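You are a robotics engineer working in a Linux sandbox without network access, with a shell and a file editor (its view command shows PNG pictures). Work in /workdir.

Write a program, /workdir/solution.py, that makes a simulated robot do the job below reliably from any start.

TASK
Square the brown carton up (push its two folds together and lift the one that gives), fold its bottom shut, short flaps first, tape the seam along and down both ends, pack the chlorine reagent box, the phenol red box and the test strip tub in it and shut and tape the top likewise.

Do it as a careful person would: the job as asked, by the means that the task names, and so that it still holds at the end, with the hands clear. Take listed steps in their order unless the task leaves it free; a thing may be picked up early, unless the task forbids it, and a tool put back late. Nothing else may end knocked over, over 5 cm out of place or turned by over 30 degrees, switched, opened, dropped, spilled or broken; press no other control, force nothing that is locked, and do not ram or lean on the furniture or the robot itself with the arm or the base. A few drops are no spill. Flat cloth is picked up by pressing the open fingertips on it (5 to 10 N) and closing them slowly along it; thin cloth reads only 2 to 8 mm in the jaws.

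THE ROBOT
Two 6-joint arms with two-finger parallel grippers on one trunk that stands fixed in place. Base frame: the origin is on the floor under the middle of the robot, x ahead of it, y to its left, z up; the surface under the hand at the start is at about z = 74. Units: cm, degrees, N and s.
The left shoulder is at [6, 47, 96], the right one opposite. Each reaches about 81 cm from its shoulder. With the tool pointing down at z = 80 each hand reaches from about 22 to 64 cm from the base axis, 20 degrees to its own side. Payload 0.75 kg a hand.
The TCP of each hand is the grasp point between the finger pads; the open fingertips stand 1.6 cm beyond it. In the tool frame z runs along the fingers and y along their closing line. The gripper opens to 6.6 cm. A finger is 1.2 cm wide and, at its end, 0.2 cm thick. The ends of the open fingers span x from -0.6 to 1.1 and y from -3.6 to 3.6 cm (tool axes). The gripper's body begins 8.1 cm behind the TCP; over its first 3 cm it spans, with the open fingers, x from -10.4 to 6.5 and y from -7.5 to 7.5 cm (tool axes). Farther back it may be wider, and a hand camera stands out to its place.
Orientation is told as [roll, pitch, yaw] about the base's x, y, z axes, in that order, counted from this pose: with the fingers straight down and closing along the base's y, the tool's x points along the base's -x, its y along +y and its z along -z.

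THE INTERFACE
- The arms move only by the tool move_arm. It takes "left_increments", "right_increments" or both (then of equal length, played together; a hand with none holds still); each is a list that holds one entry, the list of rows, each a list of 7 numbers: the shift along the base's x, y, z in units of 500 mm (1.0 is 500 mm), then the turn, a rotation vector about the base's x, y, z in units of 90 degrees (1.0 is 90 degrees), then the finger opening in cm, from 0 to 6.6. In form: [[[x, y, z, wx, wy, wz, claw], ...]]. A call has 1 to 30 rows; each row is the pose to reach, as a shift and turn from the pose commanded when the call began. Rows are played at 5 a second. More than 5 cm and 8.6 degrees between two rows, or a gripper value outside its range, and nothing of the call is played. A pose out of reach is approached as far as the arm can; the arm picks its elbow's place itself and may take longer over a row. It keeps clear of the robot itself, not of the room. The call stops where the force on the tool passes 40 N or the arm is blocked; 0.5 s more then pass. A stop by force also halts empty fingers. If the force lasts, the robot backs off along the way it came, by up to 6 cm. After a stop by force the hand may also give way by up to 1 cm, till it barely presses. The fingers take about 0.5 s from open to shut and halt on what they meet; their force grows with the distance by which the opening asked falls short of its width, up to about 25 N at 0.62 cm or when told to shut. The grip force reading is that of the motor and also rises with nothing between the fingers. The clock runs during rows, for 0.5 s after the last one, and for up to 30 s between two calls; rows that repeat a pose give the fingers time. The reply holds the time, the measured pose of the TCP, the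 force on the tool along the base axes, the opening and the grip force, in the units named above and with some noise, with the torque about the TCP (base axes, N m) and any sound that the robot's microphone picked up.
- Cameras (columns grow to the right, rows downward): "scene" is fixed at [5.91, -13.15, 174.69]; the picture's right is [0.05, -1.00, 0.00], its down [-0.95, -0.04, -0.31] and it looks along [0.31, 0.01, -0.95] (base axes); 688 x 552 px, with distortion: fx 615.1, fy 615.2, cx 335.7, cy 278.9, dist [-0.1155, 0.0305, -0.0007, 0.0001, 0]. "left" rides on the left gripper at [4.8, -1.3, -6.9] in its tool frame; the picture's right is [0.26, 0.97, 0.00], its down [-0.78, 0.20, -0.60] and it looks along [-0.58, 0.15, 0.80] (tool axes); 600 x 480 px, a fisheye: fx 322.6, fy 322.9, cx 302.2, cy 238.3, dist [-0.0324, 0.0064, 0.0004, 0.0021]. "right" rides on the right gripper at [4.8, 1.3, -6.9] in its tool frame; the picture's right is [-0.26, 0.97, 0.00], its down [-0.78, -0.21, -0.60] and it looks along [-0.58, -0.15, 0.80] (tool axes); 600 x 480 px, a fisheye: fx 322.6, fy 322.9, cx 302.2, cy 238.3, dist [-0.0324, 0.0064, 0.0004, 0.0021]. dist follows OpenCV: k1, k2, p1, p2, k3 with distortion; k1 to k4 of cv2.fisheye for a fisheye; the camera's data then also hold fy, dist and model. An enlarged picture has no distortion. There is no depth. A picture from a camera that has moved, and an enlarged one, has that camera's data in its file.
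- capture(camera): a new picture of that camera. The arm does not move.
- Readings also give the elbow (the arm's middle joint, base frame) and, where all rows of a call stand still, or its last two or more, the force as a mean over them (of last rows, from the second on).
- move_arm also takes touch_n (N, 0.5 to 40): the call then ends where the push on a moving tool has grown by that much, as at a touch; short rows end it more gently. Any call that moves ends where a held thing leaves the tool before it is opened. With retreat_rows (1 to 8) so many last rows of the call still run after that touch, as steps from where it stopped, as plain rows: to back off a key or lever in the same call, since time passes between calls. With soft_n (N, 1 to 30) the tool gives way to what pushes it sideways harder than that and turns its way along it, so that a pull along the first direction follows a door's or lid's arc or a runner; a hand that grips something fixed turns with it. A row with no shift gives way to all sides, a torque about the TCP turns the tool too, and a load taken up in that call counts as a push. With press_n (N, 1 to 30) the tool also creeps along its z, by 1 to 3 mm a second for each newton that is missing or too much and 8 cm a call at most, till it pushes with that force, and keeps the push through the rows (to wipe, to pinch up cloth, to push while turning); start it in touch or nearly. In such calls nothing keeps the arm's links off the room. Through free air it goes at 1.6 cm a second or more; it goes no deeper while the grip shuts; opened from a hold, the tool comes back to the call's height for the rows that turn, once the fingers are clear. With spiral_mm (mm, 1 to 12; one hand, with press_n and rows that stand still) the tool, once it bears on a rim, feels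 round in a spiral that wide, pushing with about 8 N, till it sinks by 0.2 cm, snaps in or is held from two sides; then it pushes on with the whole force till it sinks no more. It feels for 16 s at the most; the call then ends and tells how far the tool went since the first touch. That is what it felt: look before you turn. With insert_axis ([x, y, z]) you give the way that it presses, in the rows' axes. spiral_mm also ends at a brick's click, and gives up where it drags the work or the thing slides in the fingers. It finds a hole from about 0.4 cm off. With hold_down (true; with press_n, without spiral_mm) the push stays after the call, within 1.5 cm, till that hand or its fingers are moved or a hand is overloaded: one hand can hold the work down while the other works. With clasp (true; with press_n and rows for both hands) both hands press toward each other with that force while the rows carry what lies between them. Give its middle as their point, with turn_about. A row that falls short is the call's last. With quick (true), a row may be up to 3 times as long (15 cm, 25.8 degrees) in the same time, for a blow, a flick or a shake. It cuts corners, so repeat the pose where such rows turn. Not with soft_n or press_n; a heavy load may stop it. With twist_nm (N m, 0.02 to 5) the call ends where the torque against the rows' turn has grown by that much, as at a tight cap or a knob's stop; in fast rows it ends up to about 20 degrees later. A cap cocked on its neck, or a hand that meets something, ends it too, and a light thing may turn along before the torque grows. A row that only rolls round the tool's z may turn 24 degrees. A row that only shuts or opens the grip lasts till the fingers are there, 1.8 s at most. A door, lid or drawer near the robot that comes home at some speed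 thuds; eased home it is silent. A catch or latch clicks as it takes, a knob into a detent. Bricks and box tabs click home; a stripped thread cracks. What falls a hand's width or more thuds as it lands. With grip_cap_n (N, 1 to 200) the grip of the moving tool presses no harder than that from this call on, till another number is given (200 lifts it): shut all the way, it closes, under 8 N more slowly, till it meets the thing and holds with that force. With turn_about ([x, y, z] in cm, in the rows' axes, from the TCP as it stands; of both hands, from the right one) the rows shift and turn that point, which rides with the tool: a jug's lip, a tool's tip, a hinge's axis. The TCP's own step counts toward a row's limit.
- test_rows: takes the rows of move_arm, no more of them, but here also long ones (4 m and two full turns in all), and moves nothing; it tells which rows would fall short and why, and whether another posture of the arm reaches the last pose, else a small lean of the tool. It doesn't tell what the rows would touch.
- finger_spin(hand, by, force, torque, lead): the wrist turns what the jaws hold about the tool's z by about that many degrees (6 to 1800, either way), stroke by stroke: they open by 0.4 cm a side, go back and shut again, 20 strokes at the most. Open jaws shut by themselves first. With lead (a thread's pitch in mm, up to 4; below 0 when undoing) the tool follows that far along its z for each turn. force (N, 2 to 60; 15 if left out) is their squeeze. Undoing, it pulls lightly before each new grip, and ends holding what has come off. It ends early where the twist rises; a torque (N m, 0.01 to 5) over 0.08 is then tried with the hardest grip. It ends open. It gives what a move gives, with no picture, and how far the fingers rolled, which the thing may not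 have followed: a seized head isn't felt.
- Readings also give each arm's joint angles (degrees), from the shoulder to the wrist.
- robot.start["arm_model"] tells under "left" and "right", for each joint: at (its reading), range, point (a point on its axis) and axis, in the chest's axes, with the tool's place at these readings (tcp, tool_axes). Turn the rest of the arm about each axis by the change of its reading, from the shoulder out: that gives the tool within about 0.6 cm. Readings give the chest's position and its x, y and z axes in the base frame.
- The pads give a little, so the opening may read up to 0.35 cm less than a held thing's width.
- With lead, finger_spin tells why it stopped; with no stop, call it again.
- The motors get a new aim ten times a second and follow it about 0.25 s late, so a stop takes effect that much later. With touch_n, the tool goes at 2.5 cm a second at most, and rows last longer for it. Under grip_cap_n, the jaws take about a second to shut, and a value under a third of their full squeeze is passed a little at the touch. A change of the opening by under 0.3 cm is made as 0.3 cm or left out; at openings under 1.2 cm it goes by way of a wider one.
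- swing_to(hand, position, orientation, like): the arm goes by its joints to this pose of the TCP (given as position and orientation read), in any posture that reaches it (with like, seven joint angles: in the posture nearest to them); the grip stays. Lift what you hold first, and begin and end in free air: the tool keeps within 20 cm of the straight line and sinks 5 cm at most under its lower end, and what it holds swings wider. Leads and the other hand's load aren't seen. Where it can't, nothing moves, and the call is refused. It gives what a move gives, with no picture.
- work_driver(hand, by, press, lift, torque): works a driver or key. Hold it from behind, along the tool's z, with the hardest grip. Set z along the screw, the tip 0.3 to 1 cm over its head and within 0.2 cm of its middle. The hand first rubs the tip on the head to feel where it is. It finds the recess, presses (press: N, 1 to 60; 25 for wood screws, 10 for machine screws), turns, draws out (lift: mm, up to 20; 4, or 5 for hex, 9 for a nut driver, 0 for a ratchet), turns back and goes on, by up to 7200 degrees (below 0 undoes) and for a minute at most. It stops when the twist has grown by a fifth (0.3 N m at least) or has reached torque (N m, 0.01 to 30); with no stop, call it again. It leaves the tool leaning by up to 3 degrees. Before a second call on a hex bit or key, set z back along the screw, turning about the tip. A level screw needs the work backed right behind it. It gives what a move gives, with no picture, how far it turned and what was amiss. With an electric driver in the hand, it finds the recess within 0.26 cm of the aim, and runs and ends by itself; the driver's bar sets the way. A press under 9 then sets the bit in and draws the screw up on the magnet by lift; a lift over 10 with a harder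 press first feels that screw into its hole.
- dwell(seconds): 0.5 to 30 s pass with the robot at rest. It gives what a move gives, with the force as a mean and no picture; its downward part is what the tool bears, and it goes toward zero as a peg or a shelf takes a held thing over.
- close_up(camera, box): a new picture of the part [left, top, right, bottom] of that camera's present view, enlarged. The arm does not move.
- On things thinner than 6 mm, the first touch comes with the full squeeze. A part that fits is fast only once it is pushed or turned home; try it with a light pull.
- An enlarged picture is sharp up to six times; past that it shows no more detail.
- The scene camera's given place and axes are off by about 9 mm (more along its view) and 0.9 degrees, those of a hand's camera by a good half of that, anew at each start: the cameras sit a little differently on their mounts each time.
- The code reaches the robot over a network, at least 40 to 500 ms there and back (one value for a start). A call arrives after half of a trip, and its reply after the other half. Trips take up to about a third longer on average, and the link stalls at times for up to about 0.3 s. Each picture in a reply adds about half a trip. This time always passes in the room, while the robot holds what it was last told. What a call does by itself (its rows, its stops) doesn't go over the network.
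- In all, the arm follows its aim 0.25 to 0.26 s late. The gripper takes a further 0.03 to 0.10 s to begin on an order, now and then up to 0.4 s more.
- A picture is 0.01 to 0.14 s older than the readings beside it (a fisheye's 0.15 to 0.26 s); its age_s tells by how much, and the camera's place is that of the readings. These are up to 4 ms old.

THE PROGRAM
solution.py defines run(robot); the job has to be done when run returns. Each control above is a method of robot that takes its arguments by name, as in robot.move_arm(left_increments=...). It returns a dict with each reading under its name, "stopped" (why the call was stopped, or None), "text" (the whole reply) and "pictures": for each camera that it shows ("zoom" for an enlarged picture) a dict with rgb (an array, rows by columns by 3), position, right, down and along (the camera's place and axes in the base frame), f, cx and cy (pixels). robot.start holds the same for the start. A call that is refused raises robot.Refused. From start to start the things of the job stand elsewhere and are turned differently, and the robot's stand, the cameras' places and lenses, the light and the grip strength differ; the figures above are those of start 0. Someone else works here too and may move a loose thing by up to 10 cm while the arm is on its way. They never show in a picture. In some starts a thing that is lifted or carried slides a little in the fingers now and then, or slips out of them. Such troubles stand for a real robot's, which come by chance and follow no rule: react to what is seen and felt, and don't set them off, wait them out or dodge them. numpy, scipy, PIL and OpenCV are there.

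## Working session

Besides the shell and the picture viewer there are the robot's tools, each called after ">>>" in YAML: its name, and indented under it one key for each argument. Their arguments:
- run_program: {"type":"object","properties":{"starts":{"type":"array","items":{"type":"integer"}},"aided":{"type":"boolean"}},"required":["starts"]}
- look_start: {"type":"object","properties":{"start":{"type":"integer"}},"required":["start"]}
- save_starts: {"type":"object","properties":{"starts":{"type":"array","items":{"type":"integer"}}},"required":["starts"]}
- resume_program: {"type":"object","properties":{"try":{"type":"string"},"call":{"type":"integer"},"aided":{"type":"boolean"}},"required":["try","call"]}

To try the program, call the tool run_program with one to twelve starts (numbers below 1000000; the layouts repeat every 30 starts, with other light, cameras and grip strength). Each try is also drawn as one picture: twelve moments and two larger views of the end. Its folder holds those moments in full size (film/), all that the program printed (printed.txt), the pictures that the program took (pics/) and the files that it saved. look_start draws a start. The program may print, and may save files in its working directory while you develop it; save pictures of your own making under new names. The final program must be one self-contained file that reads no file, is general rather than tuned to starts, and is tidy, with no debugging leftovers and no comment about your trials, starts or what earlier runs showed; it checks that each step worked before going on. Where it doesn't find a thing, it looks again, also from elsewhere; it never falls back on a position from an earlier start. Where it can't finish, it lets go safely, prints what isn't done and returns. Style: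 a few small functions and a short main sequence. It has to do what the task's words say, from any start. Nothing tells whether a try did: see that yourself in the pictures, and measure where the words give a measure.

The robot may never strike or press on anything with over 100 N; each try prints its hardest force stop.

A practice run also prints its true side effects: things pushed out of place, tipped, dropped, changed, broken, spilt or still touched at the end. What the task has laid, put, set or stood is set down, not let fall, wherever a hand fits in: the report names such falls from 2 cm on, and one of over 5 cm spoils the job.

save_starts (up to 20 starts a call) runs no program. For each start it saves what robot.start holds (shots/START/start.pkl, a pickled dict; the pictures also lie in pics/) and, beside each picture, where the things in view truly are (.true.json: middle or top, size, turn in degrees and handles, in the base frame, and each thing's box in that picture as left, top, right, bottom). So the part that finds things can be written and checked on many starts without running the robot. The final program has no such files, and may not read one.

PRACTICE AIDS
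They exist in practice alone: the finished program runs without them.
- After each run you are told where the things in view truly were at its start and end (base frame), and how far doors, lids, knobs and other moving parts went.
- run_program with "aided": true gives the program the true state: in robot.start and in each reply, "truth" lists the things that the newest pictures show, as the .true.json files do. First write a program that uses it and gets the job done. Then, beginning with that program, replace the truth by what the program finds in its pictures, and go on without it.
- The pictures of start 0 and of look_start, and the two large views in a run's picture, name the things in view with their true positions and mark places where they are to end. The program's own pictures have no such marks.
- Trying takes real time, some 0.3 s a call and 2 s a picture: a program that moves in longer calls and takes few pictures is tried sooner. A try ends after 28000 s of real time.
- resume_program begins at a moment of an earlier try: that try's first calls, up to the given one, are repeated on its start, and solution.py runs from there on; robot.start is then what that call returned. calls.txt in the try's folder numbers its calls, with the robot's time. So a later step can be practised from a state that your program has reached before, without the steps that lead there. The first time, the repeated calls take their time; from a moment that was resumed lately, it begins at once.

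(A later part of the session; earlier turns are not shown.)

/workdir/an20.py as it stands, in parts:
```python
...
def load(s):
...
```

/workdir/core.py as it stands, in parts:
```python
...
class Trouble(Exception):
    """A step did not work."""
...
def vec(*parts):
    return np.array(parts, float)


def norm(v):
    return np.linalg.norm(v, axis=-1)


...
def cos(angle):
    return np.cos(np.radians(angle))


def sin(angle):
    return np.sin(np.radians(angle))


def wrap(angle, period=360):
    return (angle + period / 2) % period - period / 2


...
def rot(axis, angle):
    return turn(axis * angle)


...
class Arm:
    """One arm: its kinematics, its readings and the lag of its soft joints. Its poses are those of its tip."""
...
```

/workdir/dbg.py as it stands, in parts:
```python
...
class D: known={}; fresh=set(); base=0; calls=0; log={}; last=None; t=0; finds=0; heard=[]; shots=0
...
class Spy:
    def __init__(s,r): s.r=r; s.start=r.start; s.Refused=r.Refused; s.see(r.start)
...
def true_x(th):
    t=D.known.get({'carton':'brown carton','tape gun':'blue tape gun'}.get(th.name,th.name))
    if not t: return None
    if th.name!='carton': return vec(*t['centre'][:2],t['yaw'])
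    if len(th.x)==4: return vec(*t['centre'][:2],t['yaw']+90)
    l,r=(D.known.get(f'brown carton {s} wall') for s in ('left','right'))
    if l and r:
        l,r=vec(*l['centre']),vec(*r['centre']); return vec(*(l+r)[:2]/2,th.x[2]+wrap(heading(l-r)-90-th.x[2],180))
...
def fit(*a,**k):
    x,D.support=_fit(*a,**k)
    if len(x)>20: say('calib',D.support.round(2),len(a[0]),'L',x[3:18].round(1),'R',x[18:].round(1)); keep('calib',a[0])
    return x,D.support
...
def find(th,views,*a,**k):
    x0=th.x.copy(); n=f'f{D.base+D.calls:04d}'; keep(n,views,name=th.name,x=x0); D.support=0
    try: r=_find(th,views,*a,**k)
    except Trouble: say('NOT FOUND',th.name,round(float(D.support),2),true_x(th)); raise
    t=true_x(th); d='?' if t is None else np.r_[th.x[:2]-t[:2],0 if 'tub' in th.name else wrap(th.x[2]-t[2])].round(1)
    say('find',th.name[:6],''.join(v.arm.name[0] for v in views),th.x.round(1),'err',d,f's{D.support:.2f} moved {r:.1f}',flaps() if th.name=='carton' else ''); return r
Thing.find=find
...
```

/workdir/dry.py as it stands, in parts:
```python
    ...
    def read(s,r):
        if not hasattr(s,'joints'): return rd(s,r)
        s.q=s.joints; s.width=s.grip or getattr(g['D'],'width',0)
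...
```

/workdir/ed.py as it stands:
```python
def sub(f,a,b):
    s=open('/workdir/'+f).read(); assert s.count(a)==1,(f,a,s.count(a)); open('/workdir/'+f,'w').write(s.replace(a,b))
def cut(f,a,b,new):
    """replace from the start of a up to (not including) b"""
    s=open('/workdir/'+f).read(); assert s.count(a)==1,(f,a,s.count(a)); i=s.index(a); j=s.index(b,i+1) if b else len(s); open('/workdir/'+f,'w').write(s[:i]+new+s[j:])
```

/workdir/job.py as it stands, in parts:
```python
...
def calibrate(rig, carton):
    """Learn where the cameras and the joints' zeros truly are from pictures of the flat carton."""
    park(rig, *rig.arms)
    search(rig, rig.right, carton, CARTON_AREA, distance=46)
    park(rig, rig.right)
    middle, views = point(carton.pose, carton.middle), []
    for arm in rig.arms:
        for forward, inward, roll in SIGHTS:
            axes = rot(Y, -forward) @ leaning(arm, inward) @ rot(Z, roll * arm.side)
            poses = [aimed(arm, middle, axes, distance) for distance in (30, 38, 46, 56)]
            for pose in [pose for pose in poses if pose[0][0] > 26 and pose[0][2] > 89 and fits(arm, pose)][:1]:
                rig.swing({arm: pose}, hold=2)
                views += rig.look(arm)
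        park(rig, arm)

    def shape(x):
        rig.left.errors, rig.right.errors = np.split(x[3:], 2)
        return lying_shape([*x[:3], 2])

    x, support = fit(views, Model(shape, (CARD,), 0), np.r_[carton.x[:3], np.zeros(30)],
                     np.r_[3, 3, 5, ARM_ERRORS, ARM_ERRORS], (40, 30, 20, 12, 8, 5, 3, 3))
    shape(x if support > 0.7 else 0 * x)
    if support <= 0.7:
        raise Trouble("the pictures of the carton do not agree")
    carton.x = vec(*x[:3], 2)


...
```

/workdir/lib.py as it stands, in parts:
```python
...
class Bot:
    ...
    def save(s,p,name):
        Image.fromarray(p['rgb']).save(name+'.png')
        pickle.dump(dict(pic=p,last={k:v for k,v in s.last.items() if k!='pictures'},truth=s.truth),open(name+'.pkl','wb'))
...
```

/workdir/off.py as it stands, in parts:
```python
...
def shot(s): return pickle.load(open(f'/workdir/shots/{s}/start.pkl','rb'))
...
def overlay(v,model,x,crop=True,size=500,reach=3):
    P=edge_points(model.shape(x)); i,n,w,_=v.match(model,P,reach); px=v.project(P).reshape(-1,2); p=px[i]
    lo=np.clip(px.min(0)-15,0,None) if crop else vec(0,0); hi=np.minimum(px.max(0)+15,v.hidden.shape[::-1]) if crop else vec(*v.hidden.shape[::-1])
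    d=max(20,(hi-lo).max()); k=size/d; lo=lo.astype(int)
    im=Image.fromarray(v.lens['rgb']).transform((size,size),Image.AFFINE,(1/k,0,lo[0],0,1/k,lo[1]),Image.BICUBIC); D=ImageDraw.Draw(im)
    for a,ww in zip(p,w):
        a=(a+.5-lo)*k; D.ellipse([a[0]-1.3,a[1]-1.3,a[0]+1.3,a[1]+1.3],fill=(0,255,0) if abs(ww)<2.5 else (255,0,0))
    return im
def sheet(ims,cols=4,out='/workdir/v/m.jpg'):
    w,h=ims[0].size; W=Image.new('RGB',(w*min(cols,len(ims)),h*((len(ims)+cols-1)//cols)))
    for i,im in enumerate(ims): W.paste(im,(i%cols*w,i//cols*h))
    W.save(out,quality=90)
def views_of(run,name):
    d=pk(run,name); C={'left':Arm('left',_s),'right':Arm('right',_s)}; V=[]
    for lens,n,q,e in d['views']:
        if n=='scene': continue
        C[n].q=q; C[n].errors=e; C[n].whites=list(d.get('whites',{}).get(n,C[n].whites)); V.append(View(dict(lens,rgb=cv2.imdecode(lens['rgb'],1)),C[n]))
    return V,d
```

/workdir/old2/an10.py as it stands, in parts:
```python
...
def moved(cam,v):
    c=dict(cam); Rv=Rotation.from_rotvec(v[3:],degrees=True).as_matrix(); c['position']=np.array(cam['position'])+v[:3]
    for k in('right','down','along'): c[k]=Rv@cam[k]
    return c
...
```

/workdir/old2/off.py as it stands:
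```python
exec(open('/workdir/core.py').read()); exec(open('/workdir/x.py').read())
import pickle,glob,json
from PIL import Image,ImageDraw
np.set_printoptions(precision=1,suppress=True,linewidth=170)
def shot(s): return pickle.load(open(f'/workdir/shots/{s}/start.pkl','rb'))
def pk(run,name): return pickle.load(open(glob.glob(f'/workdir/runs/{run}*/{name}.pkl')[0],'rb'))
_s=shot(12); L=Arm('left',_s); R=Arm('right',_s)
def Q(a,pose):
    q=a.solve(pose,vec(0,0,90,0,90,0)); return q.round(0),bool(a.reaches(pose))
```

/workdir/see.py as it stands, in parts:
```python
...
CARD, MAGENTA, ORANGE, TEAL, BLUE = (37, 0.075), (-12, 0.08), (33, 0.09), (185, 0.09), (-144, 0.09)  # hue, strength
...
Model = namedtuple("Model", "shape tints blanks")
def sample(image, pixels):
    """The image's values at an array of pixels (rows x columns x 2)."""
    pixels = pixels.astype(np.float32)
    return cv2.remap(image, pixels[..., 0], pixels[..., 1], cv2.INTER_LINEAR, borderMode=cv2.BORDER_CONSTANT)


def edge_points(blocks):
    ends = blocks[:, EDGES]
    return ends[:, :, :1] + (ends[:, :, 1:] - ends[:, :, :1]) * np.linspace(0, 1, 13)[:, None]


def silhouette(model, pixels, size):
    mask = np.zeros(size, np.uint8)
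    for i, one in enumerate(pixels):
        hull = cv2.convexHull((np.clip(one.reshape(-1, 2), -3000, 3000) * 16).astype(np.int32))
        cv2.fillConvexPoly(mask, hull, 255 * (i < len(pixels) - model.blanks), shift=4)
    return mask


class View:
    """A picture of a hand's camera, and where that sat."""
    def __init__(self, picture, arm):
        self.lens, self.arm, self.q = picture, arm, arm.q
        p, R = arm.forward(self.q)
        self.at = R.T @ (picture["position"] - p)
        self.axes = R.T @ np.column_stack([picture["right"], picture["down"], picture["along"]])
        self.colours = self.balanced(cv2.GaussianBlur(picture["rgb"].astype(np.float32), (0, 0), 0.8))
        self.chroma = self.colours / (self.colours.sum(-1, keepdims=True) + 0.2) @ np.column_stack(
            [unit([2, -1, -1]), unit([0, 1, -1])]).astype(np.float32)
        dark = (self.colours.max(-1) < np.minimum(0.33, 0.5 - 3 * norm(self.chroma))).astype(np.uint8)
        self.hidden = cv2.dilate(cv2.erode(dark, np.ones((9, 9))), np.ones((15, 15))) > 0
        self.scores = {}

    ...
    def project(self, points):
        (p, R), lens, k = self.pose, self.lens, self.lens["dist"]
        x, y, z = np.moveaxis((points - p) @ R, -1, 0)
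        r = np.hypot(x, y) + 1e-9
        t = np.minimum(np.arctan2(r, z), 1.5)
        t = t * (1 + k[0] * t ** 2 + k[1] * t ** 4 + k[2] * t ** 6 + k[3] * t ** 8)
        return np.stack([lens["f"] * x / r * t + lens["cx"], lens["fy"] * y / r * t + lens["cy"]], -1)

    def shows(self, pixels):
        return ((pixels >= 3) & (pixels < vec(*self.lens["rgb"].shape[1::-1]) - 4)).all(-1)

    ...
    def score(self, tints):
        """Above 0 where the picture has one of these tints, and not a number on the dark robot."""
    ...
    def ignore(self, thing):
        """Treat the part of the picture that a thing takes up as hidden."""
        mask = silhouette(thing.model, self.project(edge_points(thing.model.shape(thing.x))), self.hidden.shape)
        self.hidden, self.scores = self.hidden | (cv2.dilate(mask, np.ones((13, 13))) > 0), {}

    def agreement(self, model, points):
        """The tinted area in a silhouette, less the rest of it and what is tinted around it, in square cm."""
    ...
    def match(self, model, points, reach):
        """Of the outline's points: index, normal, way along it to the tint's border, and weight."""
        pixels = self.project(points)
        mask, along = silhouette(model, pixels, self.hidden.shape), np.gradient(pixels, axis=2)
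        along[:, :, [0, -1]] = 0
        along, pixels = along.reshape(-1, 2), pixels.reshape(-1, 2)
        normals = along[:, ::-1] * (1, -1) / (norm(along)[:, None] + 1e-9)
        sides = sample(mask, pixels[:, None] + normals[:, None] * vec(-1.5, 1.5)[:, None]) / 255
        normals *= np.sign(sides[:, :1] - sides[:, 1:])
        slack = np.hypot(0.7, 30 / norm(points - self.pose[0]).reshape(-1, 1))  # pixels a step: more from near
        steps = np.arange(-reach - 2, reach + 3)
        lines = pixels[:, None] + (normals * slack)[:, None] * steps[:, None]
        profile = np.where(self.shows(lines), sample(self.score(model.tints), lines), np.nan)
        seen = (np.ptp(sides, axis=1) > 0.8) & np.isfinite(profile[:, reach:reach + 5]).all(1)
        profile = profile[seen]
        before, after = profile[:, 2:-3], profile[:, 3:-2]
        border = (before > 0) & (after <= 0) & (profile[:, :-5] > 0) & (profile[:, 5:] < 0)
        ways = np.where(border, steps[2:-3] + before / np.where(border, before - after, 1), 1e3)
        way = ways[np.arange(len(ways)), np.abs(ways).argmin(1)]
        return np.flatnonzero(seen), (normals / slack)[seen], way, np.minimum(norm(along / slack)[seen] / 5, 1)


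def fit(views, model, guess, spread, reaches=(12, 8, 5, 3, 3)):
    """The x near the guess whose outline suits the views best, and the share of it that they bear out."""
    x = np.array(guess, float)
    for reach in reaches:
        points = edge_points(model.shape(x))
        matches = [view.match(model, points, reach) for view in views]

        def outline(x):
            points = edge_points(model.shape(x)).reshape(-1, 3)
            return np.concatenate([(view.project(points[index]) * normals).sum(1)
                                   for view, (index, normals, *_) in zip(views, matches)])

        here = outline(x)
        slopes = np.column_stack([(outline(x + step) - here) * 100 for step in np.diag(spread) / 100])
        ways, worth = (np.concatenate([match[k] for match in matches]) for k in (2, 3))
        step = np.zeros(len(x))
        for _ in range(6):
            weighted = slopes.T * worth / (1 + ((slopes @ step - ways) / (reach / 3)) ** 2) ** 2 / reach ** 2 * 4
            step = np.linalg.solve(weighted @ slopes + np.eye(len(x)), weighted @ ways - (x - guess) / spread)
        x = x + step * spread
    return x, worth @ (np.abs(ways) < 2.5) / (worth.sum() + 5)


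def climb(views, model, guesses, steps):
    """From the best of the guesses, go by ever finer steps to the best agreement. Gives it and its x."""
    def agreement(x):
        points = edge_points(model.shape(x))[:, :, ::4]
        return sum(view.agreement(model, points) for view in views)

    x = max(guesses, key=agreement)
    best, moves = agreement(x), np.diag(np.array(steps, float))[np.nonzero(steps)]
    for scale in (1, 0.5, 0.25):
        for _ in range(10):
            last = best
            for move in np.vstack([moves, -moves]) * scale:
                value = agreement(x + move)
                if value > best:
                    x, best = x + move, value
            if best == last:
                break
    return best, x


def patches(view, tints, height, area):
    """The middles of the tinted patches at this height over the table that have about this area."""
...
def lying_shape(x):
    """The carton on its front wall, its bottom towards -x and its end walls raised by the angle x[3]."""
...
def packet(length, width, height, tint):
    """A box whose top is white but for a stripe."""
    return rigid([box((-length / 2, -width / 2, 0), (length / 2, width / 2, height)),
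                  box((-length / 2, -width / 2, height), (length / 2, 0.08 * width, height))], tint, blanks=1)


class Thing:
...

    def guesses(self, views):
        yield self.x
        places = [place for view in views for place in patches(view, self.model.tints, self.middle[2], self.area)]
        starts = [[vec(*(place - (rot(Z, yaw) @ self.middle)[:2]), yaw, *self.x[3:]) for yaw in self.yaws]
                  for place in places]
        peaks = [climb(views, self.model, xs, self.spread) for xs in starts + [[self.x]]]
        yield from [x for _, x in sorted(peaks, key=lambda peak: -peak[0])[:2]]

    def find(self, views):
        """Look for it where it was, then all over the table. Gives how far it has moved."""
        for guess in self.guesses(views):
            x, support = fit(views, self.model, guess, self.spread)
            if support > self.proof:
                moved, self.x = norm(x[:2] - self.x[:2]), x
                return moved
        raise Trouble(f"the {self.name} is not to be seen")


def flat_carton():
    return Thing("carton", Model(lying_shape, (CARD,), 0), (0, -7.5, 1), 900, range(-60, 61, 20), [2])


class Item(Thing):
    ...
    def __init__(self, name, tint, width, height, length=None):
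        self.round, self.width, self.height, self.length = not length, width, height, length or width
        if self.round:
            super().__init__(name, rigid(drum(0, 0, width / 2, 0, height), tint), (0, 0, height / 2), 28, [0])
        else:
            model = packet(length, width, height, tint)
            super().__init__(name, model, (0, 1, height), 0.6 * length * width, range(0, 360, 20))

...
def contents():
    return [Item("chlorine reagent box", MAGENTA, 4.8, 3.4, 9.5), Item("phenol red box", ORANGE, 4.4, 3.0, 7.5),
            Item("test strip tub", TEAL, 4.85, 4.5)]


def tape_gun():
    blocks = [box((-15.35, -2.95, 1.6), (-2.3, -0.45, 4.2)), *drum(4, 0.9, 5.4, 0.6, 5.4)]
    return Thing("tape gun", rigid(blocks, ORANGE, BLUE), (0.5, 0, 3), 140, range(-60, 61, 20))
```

View /workdir/v/m.jpg

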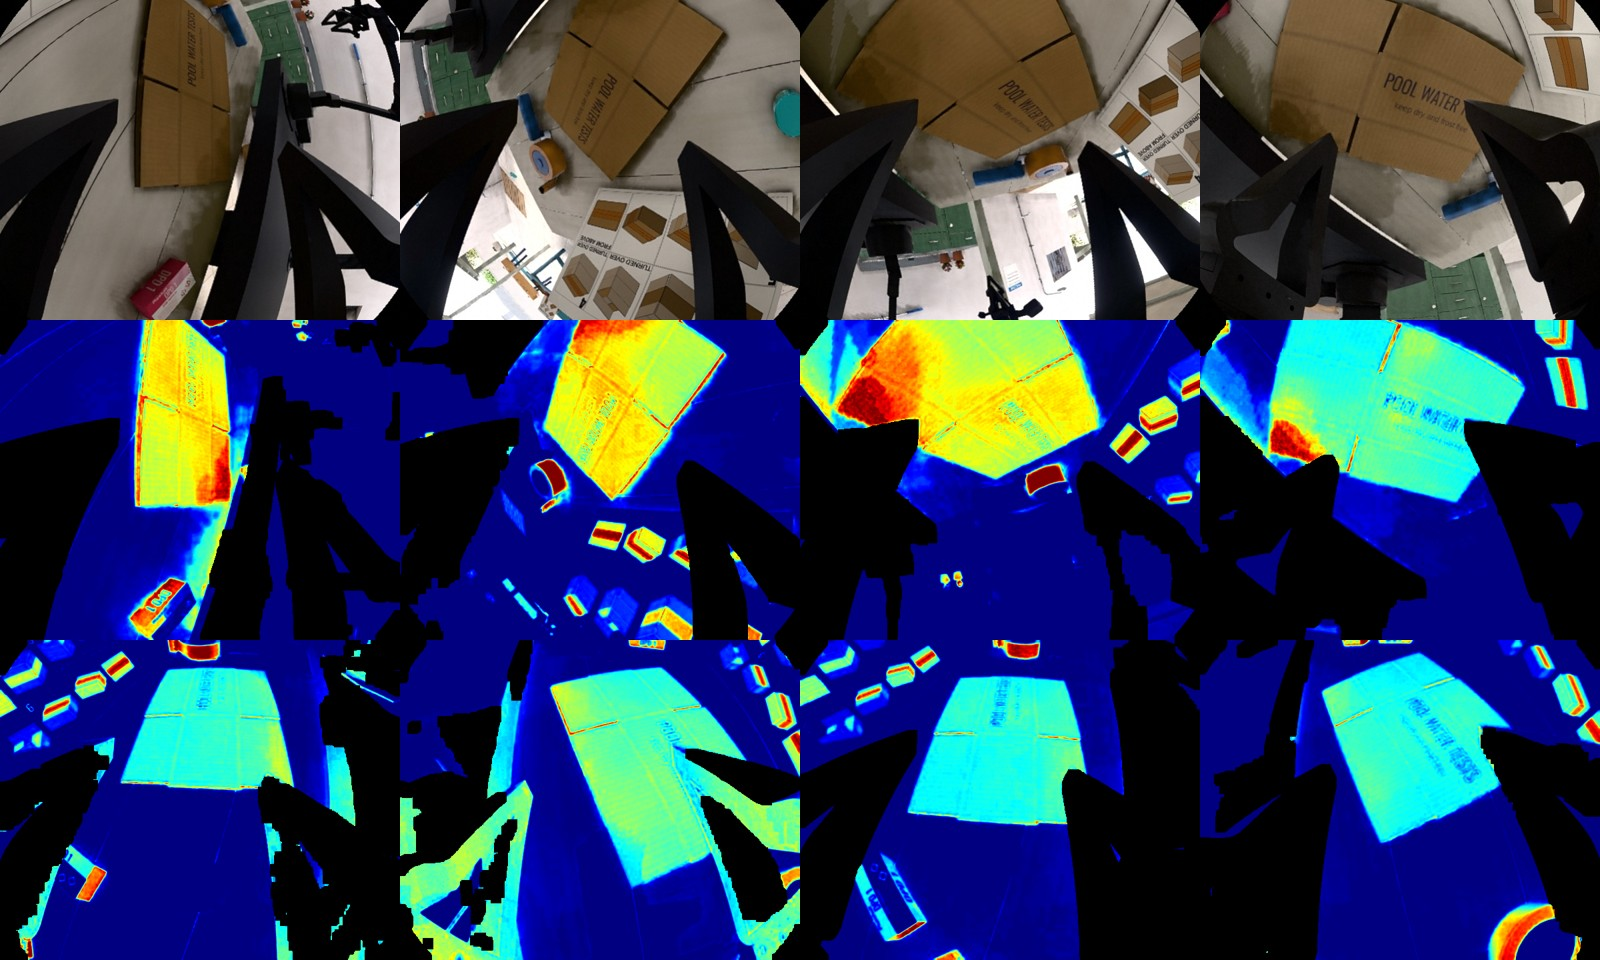

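```bash
cd /workdir && cat > an24.py <<'E'
from off import *
import matplotlib; matplotlib.use('Agg')
E
python3 -c "import matplotlib" 2>&1; cat > an24.py <<'E'
from off import *
VS={'left':[],'right':[]}
for s in range(30):
    st=shot(s)
    for n in VS:
        a=Arm(n,st); VS[n].append(View(st['pictures'][n],a))
for n,V in VS.items():
    m=np.mean([v.hidden for v in V],0)>0.75; m=cv2.erode(m.astype(np.uint8),np.ones((21,21)))>0
    m&=np.hypot(*(np.indices(m.shape)-vec(240,300)[:,None,None]))<300
    print(n,m.mean())
    rows=[]
    for s,v in enumerate(V):
        b=v.colours.max(-1)[m]; c=(v.chroma@vec(cos(37),sin(37)))[m]
        rows.append((s,*np.percentile(b,[50,95]),*np.percentile(c,[50,95]),1-v.hidden[m].mean()))
    rows=np.array(rows); print(rows[np.argsort(-rows[:,4])[:6]]); print('bmax',rows[:,2].max())
    np.save(f'v/fm_{n}.npy',m)
M=Model(lying_shape,(CARD,),0)
for run in ('069_start28','069_start5','069_start12'):
    V,d=views_of(run,'calib'); t=d['known']['brown carton']
    for n in VS:
        m=np.load(f'v/fm_{n}.npy'); F=[];C=[]
        for v in V:
            if v.arm.name!=n: continue
            sil=cv2.erode(silhouette(M,v.project(edge_points(M.shape([*t['centre'][:2],t['yaw']+90,2]))),m.shape),np.ones((25,25)))>0
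            sil[150:]=0
            bc=np.stack([v.colours.max(-1),v.chroma@vec(cos(37),sin(37))],-1); F.append(bc[m][::20]); C.append(bc[sil][::5])
        F=np.vstack(F);C=np.vstack(C)
        print(run,n,'finger b',np.percentile(F[:,0],[5,50,95]),'c',np.percentile(F[:,1],[5,50,95]),'card b',np.percentile(C[:,0],[1,5,50]),'c',np.percentile(C[:,1],[1,5,50,95]))
E
python3 an24.py
```

```text
Traceback (most recent call last):
  File "<string>", line 1, in <module>
    import matplotlib
ModuleNotFoundError: No module named 'matplotlib'
left 0.09428472222222223
[[21.    0.1   0.2   0.13  0.16  0.46]
 [ 6.    0.13  0.22  0.11  0.16  0.41]
 [11.    0.13  0.21  0.09  0.15  0.23]
 [ 7.    0.1   0.15  0.08  0.14  0.16]
 [27.    0.07  0.17  0.1   0.13  0.07]
 [19.    0.17  0.22  0.09  0.13  0.15]]
bmax 0.9679221123456941
right 0.04113888888888889
[[ 6.    0.11  1.12  0.13  0.16  0.75]
 [ 5.    0.11  0.23  0.12  0.15  0.11]
 [21.    0.06  0.12  0.11  0.15  0.16]
 [13.    0.16  0.24  0.12  0.15  0.72]
 [ 1.    0.1   0.18  0.11  0.15  0.26]
 [19.    0.15  0.2   0.11  0.14  0.18]]
bmax 1.1414647459983827
069_start28 left finger b [0.02 0.1  0.31] c [-0.11 -0.01  0.08] card b [0.32 0.46 0.66] c [0.13 0.14 0.17 0.23]
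069_start28 right finger b [0.04 0.1  0.23] c [-0.04  0.01  0.08] card b [0.38 0.54 0.79] c [0.09 0.11 0.13 0.18]
069_start5 left finger b [0.06 0.14 0.36] c [0.01 0.09 0.15] card b [0.4  0.62 0.74] c [0.1  0.11 0.13 0.15]
069_start5 right finger b [0.07 0.14 0.2 ] c [0.07 0.13 0.17] card b [0.37 0.57 0.71] c [0.1  0.12 0.14 0.16]
069_start12 left finger b [0.03 0.11 0.91] c [-0.04  0.01  0.11] card b [0.29 0.6  0.74] c [0.09 0.11 0.13 0.16]
069_start12 right finger b [0.03 0.11 0.75] c [-0.01  0.05  0.11] card b [0.25 0.56 0.73] c [0.07 0.1  0.12 0.14]
```

```bash
cd /workdir && cp see.py v/see_old.py && python3 - <<'E'
from ed import *
sub('see.py',"np.minimum(0.33, 0.5 - 3 * norm(self.chroma))","np.clip(0.5 - 3 * norm(self.chroma), 0.21, 0.33)")
cut('see.py',"        steps = np.arange(-reach - 2, reach + 3)","def fit(",'''        steps = np.arange(-reach - 2.5, reach + 3)
        lines = pixels[:, None] + (normals * slack)[:, None] * steps[:, None]
        profile = np.where(self.shows(lines), sample(self.score(model.tints), lines), np.nan)
        seen = (np.ptp(sides, axis=1) > 0.8) & np.isfinite(profile[:, reach + 1:reach + 5]).all(1)
        profile, steps = np.clip(profile[seen], -0.12, 0.15), steps[2:-3] + 0.5
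        drop = np.nan_to_num(profile[:, :-3] - profile[:, 3:])
        before, here, after = drop[:, :-2], drop[:, 1:-1], drop[:, 2:]
        border = (here > np.maximum(before, after)) & (here > 0.04) & (profile[:, :-5] > 0)
        ways = np.where(border, steps + (after - before) / np.maximum(4 * here - 2 * (before + after), 1e-6), 1e3)
        way = ways[np.arange(len(ways)), (border * here / (1 + (steps / reach) ** 2)).argmax(1)]
        return np.flatnonzero(seen), (normals / slack)[seen], way, np.minimum(norm(along / slack)[seen] / 5, 1)


''')
E
cat > an25.py <<'E'
from off import *
import sys
if 'old' in sys.argv: exec(open('/workdir/v/see_old.py').read(),sys.modules['off'].__dict__); from off import *
AE=vec(*[0.35]*6,.6,.6,.6,2,2,2,.5,.5,.5)
for f in sorted(glob.glob('runs/06[4-9]*/calib.pkl')):
    run=f.split('/')[1]
    if run[:3] in('065','067'): continue
    V,d=views_of(run,'calib'); t=d['known']['brown carton']; arms={v.arm.name:v.arm for v in V}
    def shape(x):
        arms['left'].errors,arms['right'].errors=np.split(x[3:],2); return lying_shape([*x[:3],2])
    T=vec(*t['centre'][:2],t['yaw']+90)
    x,s=fit(V,Model(shape,(CARD,),0),np.r_[T+vec(3,-3,5),np.zeros(30)],np.r_[5,5,8,AE,AE],(40,30,20,12,8,5,3,3)); shape(x)
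    M=Model(lying_shape,(CARD,),0); w=np.concatenate([v.match(M,edge_points(M.shape([*x[:3],2])),3)[2] for v in V]); w=w[abs(w)<2.5]
    print(run,f'{s:.2f} rms {w.std():.2f} mean {w.mean():.2f}',(x[:3]-T).round(1),x[3:6].round(1),x[9:15].round(1),x[18:21].round(1),x[24:30].round(1))
E
python3 an25.py old; python3 an25.py
```

```text
069_start12 0.99 rms 0.69 mean -0.12 [-0.6 -0.2  0.3] [-0.7  0.6  0.5] [-0.3 -0.2  0.1  0.7  2.9  1.2] [-0.8 -0.3  0.3] [ 0.5 -0.2 -0.1 -2.2  1.3 -2.5]
069_start28 0.73 rms 0.96 mean 0.06 [-0.  -0.1 -0.6] [-0.4 -0.   1.1] [-1.4 -0.6  0.4  4.2  2.   4.9] [ 0.1  0.1 -0.3] [ 0.4 -0.   0.1 -3.7 -0.8  1.4]
069_start5 0.93 rms 0.74 mean -0.10 [-0.6 -0.7  0.2] [-0.4  0.7  0.4] [-0.2 -0.3  0.6  1.7  2.3 -0.6] [0.  0.1 0.5] [ 1.5  0.4  0.1 -7.8 -0.4  0.3]
069_start12 0.99 rms 0.67 mean -0.16 [-0.7 -0.1  0.3] [-0.7  0.6  0.5] [-0.2 -0.2  0.2  0.7  2.9  1.3] [-0.8 -0.3  0.5] [ 0.7 -0.3 -0.1 -2.2  1.3 -2.3]
069_start28 0.90 rms 0.95 mean -0.09 [-0.1 -0.2 -0.6] [-0.5  0.1  1.2] [-1.3 -0.6  0.4  4.3  2.   4.8] [ 0.1  0.1 -0.3] [ 0.5 -0.1  0.1 -3.8 -0.8  1.4]
069_start5 0.98 rms 0.68 mean -0.04 [-0.7 -0.6  0.1] [-0.4  0.7  0.3] [-0.1 -0.2  0.5  1.7  2.3 -0.6] [0.  0.1 0.5] [ 1.7  0.4  0.2 -7.7 -0.5  0.5]
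```

```bash
cd /workdir && cat > an24.py <<'E'
from off import *
ims=[]
for run,n in (('069_start12','f0003'),('069_start5','f0003'),('069_start5','f0166'),('069_start5','f0181'),('069_start28','f0052')):
    V,d=views_of(run,n); v=V[0]; print(run,n,np.array(d['whites'][v.arm.name]).round()[:4].tolist(),d['x'])
    tints=(CARD,) if d['name']=='carton' else (MAGENTA,)
    a=v.score(tints); im=cv2.applyColorMap(np.clip(np.nan_to_num(a)*128/0.1+128,0,255).astype(np.uint8),cv2.COLORMAP_JET)[...,::-1].copy(); im[v.hidden]=0
    ims.append((Image.fromarray(v.lens['rgb']).resize((330,264)),Image.fromarray(im).resize((330,264))))
sheet([p[0] for p in ims]+[p[1] for p in ims],5)
E
python3 an24.py; grep -v '|' runs/069_start5/log.txt | awk '/calib 0/{p=1} p' | cut -c1-120 | head -30
```

```text
069_start12 f0003 [[170.0, 158.0, 137.0]] [0. 0. 0. 2.]
069_start5 f0003 [[196.0, 176.0, 152.0]] [0. 0. 0. 2.]
069_start5 f0166 [[187.0, 174.0, 152.0], [173.0, 161.0, 140.0], [180.0, 167.0, 145.0], [176.0, 163.0, 142.0]] [0. 0. 0.]
069_start5 f0181 [[187.0, 174.0, 152.0], [173.0, 161.0, 140.0], [180.0, 167.0, 145.0], [176.0, 163.0, 142.0]] [ 46.86   5.73 -10.12]
069_start28 f0052 [[125.0, 116.0, 107.0], [163.0, 153.0, 141.0], [157.0, 148.0, 137.0], [162.0, 152.0, 139.0]] [0. 0. 0.]
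[164] calib 0.93 19 L [-0.4 0.7 0.4 -0.2 0.7 -0 -0.2 -0.3 0.5 1.7 2.3 -0.6 0.7 -0.2 -0.4] R [0 0.1 0.5 0.1 -0.2 0 1.6 0.
[164] == 1 set the items aside t=277
[166] NOT FOUND chlorine reagent box 0.41 [47.1 4.1 170]
[168] find chlori l [46.4 3.7 349.3] err [-0.7 -0.4 179.3] s0.55 moved 46.6
[170] find chlori l [46.9 5.7 -10.1] err [-0.2 1.6 179.9] s0.59 moved 2.1
[172] find phenol l [51.9 17.8 120.2] err [-0.6 -0.5 0.2] s0.88 moved 54.8
[174] find phenol l [52 17.9 119.6] err [-0.5 -0.4 -0.4] s0.91 moved 0.1
[176] find test s l [30.1 0.3 1.2] err [-0.6 -0.3 0] s0.71 moved 30.1
[178] find test s l [30 0.5 -0.2] err [-0.7 -0.1 0] s0.71 moved 0.1
[181] NOT FOUND chlorine reagent box 0.0 [47.1 4.1 170]
[181] TROUBLE the chlorine reagent box is not to be seen ['clear_table', 'pick', 'find']
[181] L[47.1 5.8 88.8] e[0.3 0.1 -0.2] F[-13 14 -2] R[30.2 -52 104.1] e[0.2 0 0.1] F[-3 2 -1] C[36.6, -23.1, 74.2] y-78 
[189] find chlori l [46.8 5.7 -10.1] err [-0.3 1.6 179.9] s0.55 moved 0.1
[191] find chlori l [46.8 5.8 -10.2] err [-0.3 1.7 179.8] s0.57 moved 0.1
[193] find phenol l [51.9 17.8 120] err [-0.6 -0.5 -0] s0.89 moved 0.1
[195] find phenol l [52 17.9 119.6] err [-0.5 -0.4 -0.4] s0.91 moved 0.1
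[197] find test s l [30.1 0.3 -0.2] err [-0.6 -0.3 0] s0.72 moved 0.1
[199] find test s l [30.1 0.5 -3.1] err [-0.6 -0.1 0] s0.71 moved 0.1
[202] NOT FOUND chlorine reagent box 0.0 [47.1 4.1 170]
[202] TROUBLE the chlorine reagent box is not to be seen ['clear_table', 'pick', 'find']
[202] L[46.8 5.9 88.9] e[-0.1 0 -0.1] F[-13 12 -1] R[30 -52.1 104.3] e[-0 -0.1 0.3] F[6 -2 0] C[36.6, -23.1, 74.2] y-78 
[210] find chlori l [46.9 5.7 -10.2] err [-0.2 1.6 179.8] s0.56 moved 0.1
[212] find chlori l [46.8 5.7 -10.2] err [-0.3 1.6 179.8] s0.57 moved 0.1
[214] find phenol l [52 17.8 120.1] err [-0.5 -0.5 0.1] s0.90 moved 0.1
[216] find phenol l [52 17.9 119.6] err [-0.5 -0.4 -0.4] s0.91 moved 0.1
[218] find test s l [30.1 0.3 -1.4] err [-0.6 -0.3 0] s0.72 moved 0.1
[220] find test s l [30 0.2 -4.1] err [-0.7 -0.4 0] s0.75 moved 0.2
[223] find chlori l [46.6 3.5 169.7] err [-0.5 -0.6 -0.3] s0.78 moved 2.3
[223] TROUBLE the chlorine reagent box was moved ['clear_table', 'pick']
[223] L[46.9 5.5 89] e[0.1 -0.3 0] F[-13 14 -3] R[30 -52.2 104.2] e[-0 -0.2 0.2] F[6 -3 0] C[36.6, -23.1, 74.2] y-78 t0 
```

View /workdir/v/m.jpg

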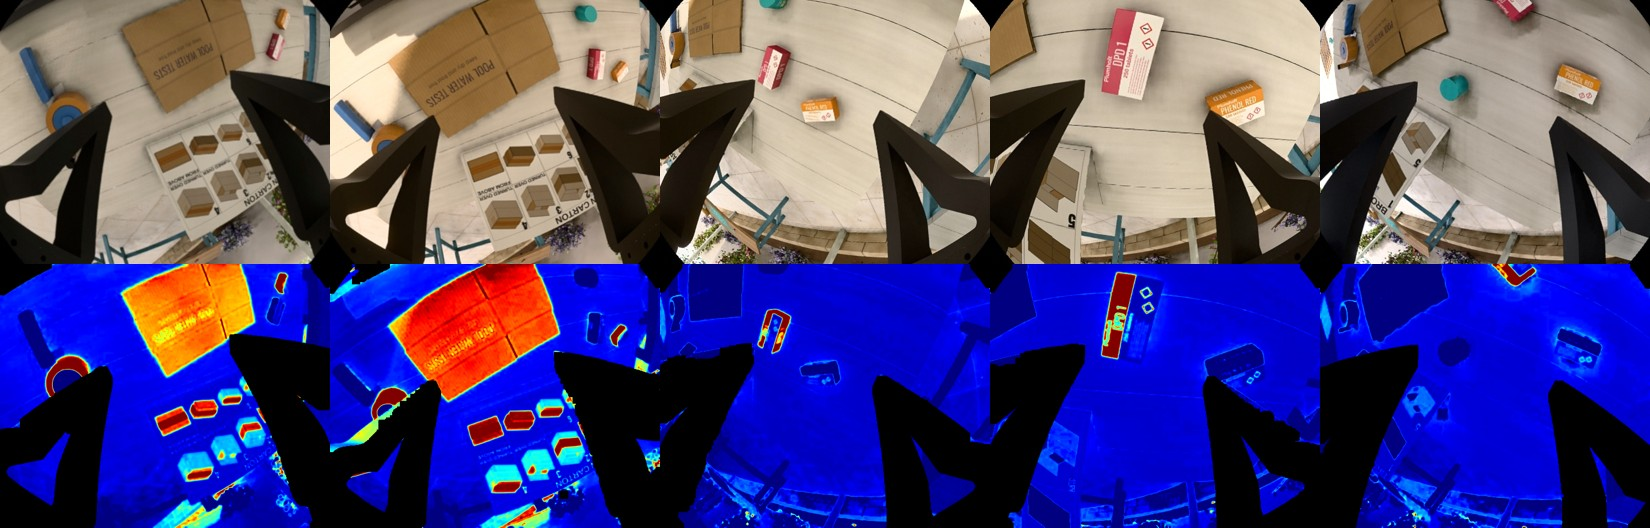

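```bash
cd /workdir && python3 - <<'E'
from ed import *
cut('see.py','    def guesses(self, views):','def flat_carton','''    def guesses(self, views):
        """The poses all over the table that agree best with the views, the best first."""
        places = [place for view in views for place in patches(view, self.model.tints, self.middle[2], self.area)]
        starts = [[vec(*(place - (rot(Z, yaw) @ self.middle)[:2]), yaw, *self.x[3:]) for yaw in yaws]
                  for place in places for yaws in self.yaws]
        peaks = [climb(views, self.model, xs, self.spread) for xs in starts + [[self.x]]]
        return [x for _, x in sorted(peaks, key=lambda peak: -peak[0])[:3]]

    def find(self, views):
        """Look for it where it was, then all over the table. Gives how far it has moved."""
        fits = [fit(views, self.model, self.x, self.spread)]
        if fits[0][1] < 0.8:
            fits += [fit(views, self.model, guess, self.spread) for guess in self.guesses(views)]
        x, support = max(fits, key=lambda result: result[1])
        if support < self.proof:
            raise Trouble(f"the {self.name} is not to be seen")
        moved, self.x = norm(x[:2] - self.x[:2]), x
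        return moved


''')
sub('see.py','(0, -7.5, 1), 900, range(-60, 61, 20), [2])','(0, -7.5, 1), 900, [range(-60, 61, 20)], [2])')
sub('see.py','(0, 0, height / 2), 28, [0])','(0, 0, height / 2), 28, [[0]])')
sub('see.py','''            model = packet(length, width, height, tint)
            super().__init__(name, model, (0, 1, height), 0.6 * length * width, range(0, 360, 20))''','''            model, yaws = packet(length, width, height, tint), np.arange(0, 360, 15).reshape(4, -1)
            super().__init__(name, model, (0, 1, height), 0.6 * length * width, yaws)''')
sub('see.py','140, range(-60, 61, 20))','140, [range(-60, 61, 20)])')
sub('dbg.py',"    if len(x)>20: say","    D.best=max(getattr(D,'best',0),D.support)\n    if len(x)>20: say")
sub('dbg.py',"x=x0); D.support=0","x=x0); D.best=0")
sub('dbg.py',"round(float(D.support),2),true_x","round(float(D.best),2),true_x")
sub('dbg.py',"f's{D.support:.2f} moved","f's{D.best:.2f} moved")
E
cat > reg.py <<'E'
from off import *
import off,sys
S=[]; _f=off.fit
def f(*a,**k):
    r=_f(*a,**k); S.append(r[1]); return r
off.fit=f
for run in sys.argv[2:]:
  for p in sorted(glob.glob(f'runs/{run}*/f[0-9]*.pkl')):
    d=pickle.load(open(p,'rb'))
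    if (d['name']=='carton')!=(sys.argv[1]=='c'): continue
    V,d=views_of(p.split('/')[1],p.split('/')[2][:-4]); th={t.name:t for t in [flat_carton(),*contents(),tape_gun()]}[d['name']]; th.x=d['x'].copy()
    t=d['known'].get({'carton':'brown carton','tape gun':'blue tape gun'}.get(th.name,th.name))
    c=flat_carton(); k=d['known']['brown carton']; c.x=vec(*k['centre'][:2],k['yaw']+90,2)
    if th.name!='carton':
        for v in V: v.ignore(c)
    S.clear(); t0=time.time()
    try: th.find(V); e=np.r_[th.x[:2]-t['centre'][:2],0 if 'tub' in th.name else wrap(th.x[2]-t['yaw']-90*(th.name=='carton'))].round(1)
    except Trouble: e='NOT'
    print(p[5:-4],th.name[:4],e,np.round(S,2),f'{time.time()-t0:.1f}s')
E
python3 reg.py i 069 | awk 'NR%2==1 || /NOT|17[0-9]\./' | cut -c1-100 | head -60
```

```text
069_start12/f0054 chlo [-0.7 -0.  -0.3] [0.   0.6  0.92 0.92] 0.2s
069_start12/f0058 phen [ -2.3  -2.  179. ] [0.   0.6  0.52 0.  ] 0.3s
069_start12/f0062 test [ 0.4 -0.8  0. ] [0.   0.68 0.   0.12] 0.2s
069_start12/f0067 chlo [-0.6 -0.1 -0. ] [0.87] 0.0s
069_start12/f0086 phen [-0.6 -0.  -0.1] [0.89] 0.0s
069_start28/f0052 chlo [-0.2 -0.5  2.1] [0.   0.84 0.36 0.33] 0.2s
069_start28/f0056 chlo [-0.4 -0.4  0.3] [0.91] 0.0s
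069_start28/f0060 phen [-0.1 -0.6 -0.3] [0.8] 0.0s
069_start28/f0064 test [-0.2 -0.6  0. ] [0.91] 0.0s
069_start28/f0080 chlo [-0.4 -0.7  0.3] [0.81] 0.0s
069_start28/f0083 phen [ -2.7  -1.1 179.7] [0.79 0.86 0.85 0.79] 0.3s
069_start28/f0098 phen [-0.3 -0.6  0.2] [0.89] 0.0s
069_start28/f0117 test [-0.2 -0.6  0. ] [0.88] 0.0s
069_start5/f0166 chlo [ -0.6  -0.5 179.7] [0.   0.   0.44 0.45] 0.2s
069_start5/f0168 chlo [ -0.6  -0.5 179.7] [0.   0.66 0.66 0.34] 0.2s
069_start5/f0170 chlo [ -0.2   1.7 179.5] [0.42 0.41 0.42 0.58] 0.2s
069_start5/f0172 phen [-0.7 -0.5  0. ] [0.   0.82 0.82 0.82] 0.4s
069_start5/f0176 test [-0.7 -0.2  0. ] [0.   0.72 0.   0.05] 0.1s
069_start5/f0181 chlo [-0.5 -0.6 -0.3] [0.   0.84 0.87 0.61] 0.2s
069_start5/f0189 chlo [ -0.3   1.7 179.3] [0.56 0.42 0.39 0.39] 0.1s
069_start5/f0191 chlo [ -0.3   1.8 180. ] [0.56 0.36 0.35 0.38] 0.1s
069_start5/f0195 phen [-0.5 -0.4 -0.6] [0.92] 0.0s
069_start5/f0199 test [-0.6 -0.1  0. ] [0.7  0.71 0.67 0.59] 0.2s
069_start5/f0210 chlo [ -0.2   1.6 179.4] [0.58 0.39 0.42 0.4 ] 0.1s
069_start5/f0212 chlo [ -0.3   1.7 179.8] [0.6  0.41 0.59 0.55] 0.1s
069_start5/f0214 phen [-0.6 -0.5  0.1] [0.86] 0.0s
069_start5/f0218 test [-0.6 -0.2  0. ] [0.72 0.62 0.72 0.08] 0.1s
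069_start5/f0223 chlo [-0.5 -0.6 -0.4] [0.   0.87 0.87 0.58] 0.2s
069_start5/f0233 chlo [-0.6 -0.3 -0.8] [0.94] 0.0s
069_start5/f0237 phen [-0.5 -0.4 -0.7] [0.92] 0.0s
069_start5/f0241 test [-0.6 -0.1  0. ] [0.69 0.69 0.67 0.62] 0.2s
069_start5/f0262 chlo [-0.5 -0.5 -0.2] [0.86] 0.0s
069_start5/f0280 phen [-0.5 -0.6 -0.8] [0.89] 0.0s
069_start5/f0297 test [-0.5 -0.4  0. ] [0.77 0.75 0.77 0.06] 0.1s
```

```bash
cd /workdir && cat > an24.py <<'E'
from off import *
ims=[];ims2=[]
for run,n in (('069_start5','f0166'),('069_start5','f0168'),('069_start5','f0170'),('069_start12','f0058'),('069_start28','f0083')):
    V,d=views_of(run,n); v=V[0]; th={t.name:t for t in contents()}[d['name']]; t=d['known'][th.name]
    x,s=fit(V,th.model,vec(*t['centre'][:2],t['yaw'])-vec(.5,.4,0),th.spread,(5,3,3)); print(x,s,t['centre'],t['yaw'])
    ims.append(overlay(v,th.model,x,size=330))
    a=v.score(th.model.tints); im=cv2.applyColorMap(np.clip(np.nan_to_num(a)*128/0.1+128,0,255).astype(np.uint8),cv2.COLORMAP_JET)[...,::-1].copy(); im[v.hidden]=0
    v.lens=dict(v.lens,rgb=im); ims2.append(overlay(v,th.model,x,size=330))
sheet(ims+ims2,5)
E
python3 an24.py
```

```text
[ 46.38   3.74 168.89] 0.89601250192117 [47.1, 4.1, 75.7] 170.0
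[ 46.29   3.62 169.65] 0.8722369381426291 [47.1, 4.1, 75.7] 170.0
[ 46.49   3.76 169.49] 0.9142007574068869 [47.1, 4.1, 75.7] 170.0
[ 30.94  26.87 140.88] 0.5223799296383698 [31.6, 26.9, 75.5] 141.0
[38.96 32.99 95.71] 0.7329040352715765 [39.0, 33.8, 75.5] 96.0
```

View /workdir/v/m.jpg

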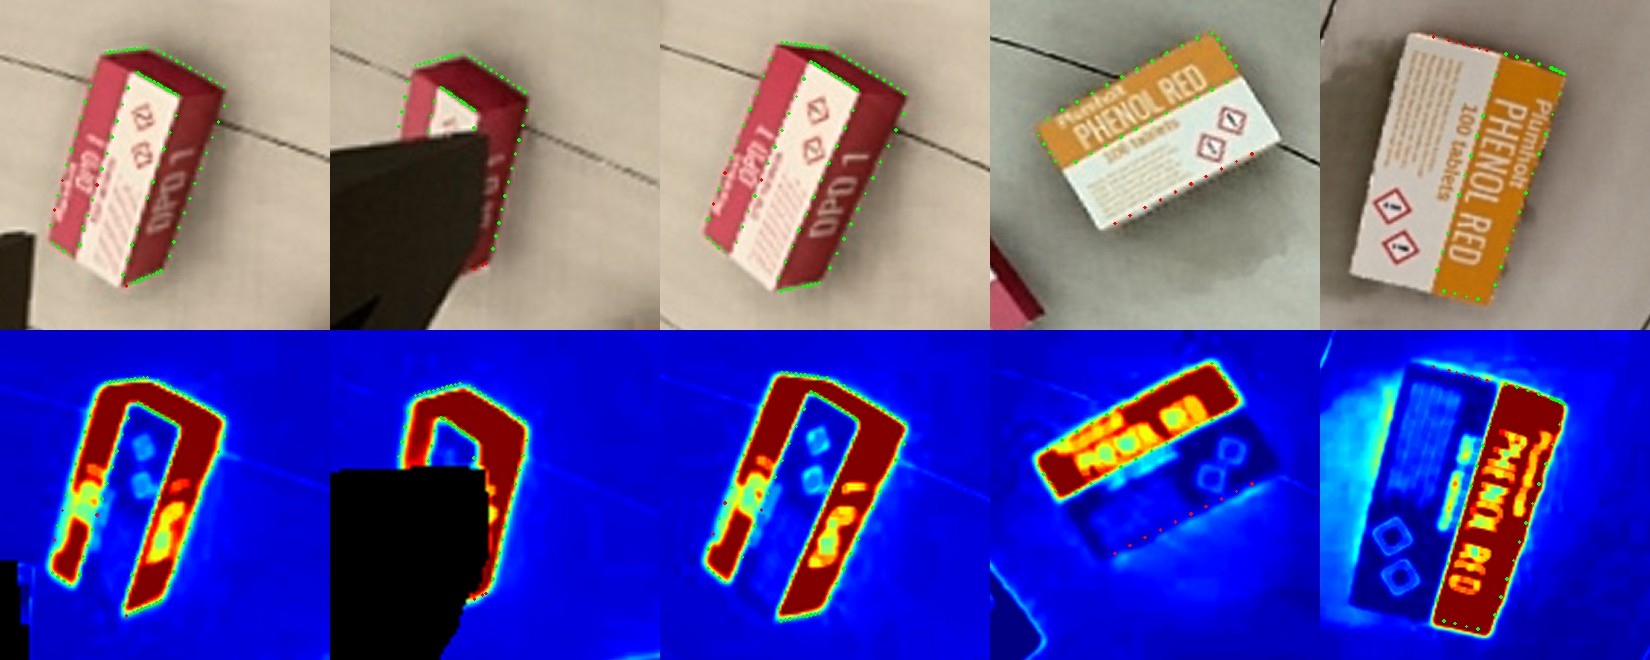

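```bash
cd /workdir && python3 - <<'E'
from ed import *
cut('see.py','    def guesses(self, views):','    def find(','''    def guesses(self, views):
        """The poses all over the table that agree best with the views, the best first."""
        starts = [vec(*(place - (rot(Z, yaw) @ self.middle)[:2]), yaw, *self.x[3:]) for view in views
                  for place in patches(view, self.model.tints, self.middle[2], self.area) for yaw in self.yaws]
        peaks = [climb(views, self.model, x, self.spread) for x in [self.x, *starts]]
        return [x for _, x in sorted(peaks, key=lambda peak: -peak[0])[:3]]

''')
sub('see.py','if fits[0][1] < 0.8:','if fits[0][1] < 0.68:')
sub('see.py','[range(-60, 61, 20)], [2])','(-30, 0, 30), [2])')
sub('see.py','28, [[0]])','28, [0])')
sub('see.py','''            model, yaws = packet(length, width, height, tint), np.arange(0, 360, 15).reshape(4, -1)
            super().__init__(name, model, (0, 1, height), 0.6 * length * width, yaws)''','''            model = packet(length, width, height, tint)
            super().__init__(name, model, (0, 0.5, height - 0.5), 0.6 * length * width, range(0, 360, 30))''')
sub('see.py','140, [range(-60, 61, 20)])','140, (-30, 0, 30))')
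sub('see.py','''def climb(views, model, guesses, steps):
    """From the best of the guesses, go by ever finer steps to the best agreement. Gives it and its x."""''','''def climb(views, model, x, steps):
    """Go by ever finer steps to the best agreement. Gives it and its x."""''')
sub('see.py','''    x = max(guesses, key=agreement)
''','')
sub('see.py',"np.diag(np.array(steps, float))[np.nonzero(steps)]","np.diag(steps)")
E
python3 reg.py i 069 | awk '/NOT|17[0-9]\.|180\./ || NR%6==0' | cut -c1-100 | head -60;  python3 reg.py c 069_start5 | head -24 | cut -c1-100
```

```text
069_start12/f0054 chlo [  0.9   2.3 179.6] [0.   0.6  0.61 0.46] 0.3s
069_start12/f0058 phen [ -2.3  -2.  178.8] [0.   0.62 0.6  0.63] 0.6s
069_start12/f0064 test [-0.7 -0.1  0. ] [0.79] 0.0s
069_start28/f0054 chlo [-0.3 -0.5  0.5] [0.   0.79 0.79 0.43] 0.3s
069_start28/f0067 chlo [-0.1 -0.3  0.4] [0.88] 0.0s
069_start5/f0166 chlo [-0.7 -0.4 -0.6] [0.   0.9  0.91 0.  ] 0.3s
069_start5/f0178 test [-0.7 -0.1  0. ] [0.67 0.7  0.67 0.62] 0.2s
069_start5/f0197 test [-0.7 -0.2  0. ] [0.72] 0.0s
069_start5/f0216 phen [-0.5 -0.4 -0.5] [0.92] 0.0s
069_start5/f0235 phen [-0.6 -0.5  0.3] [0.82] 0.0s
069_start5/f0265 phen [-0.3 -0.7 -0.5] [0.83] 0.0s
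069_start5/f0003 cart NOT [0.   0.28 0.2  0.31] 0.4s
069_start5/f0005 cart [-3.2  5.1  0.5] [0.   0.91 0.85 0.86] 0.4s
069_start5/f0007 cart NOT [0.01 0.38 0.06 0.1 ] 0.4s
069_start5/f0009 cart NOT [0.43 0.55 0.55 0.08] 0.4s
069_start5/f0011 cart NOT [0.01 0.51 0.47 0.1 ] 0.5s
069_start5/f0013 cart NOT [0.15 0.41 0.46 0.43] 0.5s
069_start5/f0015 cart NOT [0.   0.57 0.56 0.07] 0.4s
069_start5/f0017 cart [-4.5  4.3 -0.2] [0.77] 0.0s
069_start5/f0019 cart NOT [0.29 0.36 0.35 0.27] 0.5s
069_start5/f0021 cart [-4.9  2.4  1.9] [0.89] 0.1s
069_start5/f0023 cart NOT [0.27 0.28 0.29 0.31] 0.7s
069_start5/f0025 cart [-2.4  5.8  0.7] [0.37 0.33 0.61 0.21] 0.7s
069_start5/f0034 cart NOT [0.35 0.28 0.3  0.3 ] 0.7s
069_start5/f0036 cart [-3.1  5.1  0.5] [0.41 0.88 0.84 0.85] 0.8s
069_start5/f0038 cart NOT [0.   0.44 0.04 0.09] 0.6s
069_start5/f0040 cart NOT [0.44 0.56 0.21 0.41] 0.7s
069_start5/f0042 cart NOT [0.14 0.42 0.49 0.05] 0.6s
069_start5/f0044 cart NOT [0.16 0.44 0.43 0.44] 0.5s
069_start5/f0046 cart NOT [0.   0.58 0.1  0.08] 0.4s
069_start5/f0048 cart [-4.9  4.   1.7] [0.92] 0.0s
069_start5/f0050 cart NOT [0.28 0.34 0.33 0.4 ] 0.6s
069_start5/f0052 cart [-4.6  2.5  1.3] [0.86] 0.1s
069_start5/f0054 cart NOT [0.25 0.29 0.31 0.3 ] 0.7s
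069_start5/f0056 cart [-2.4  5.7  0.7] [0.36 0.66 0.66 0.2 ] 0.6s
```

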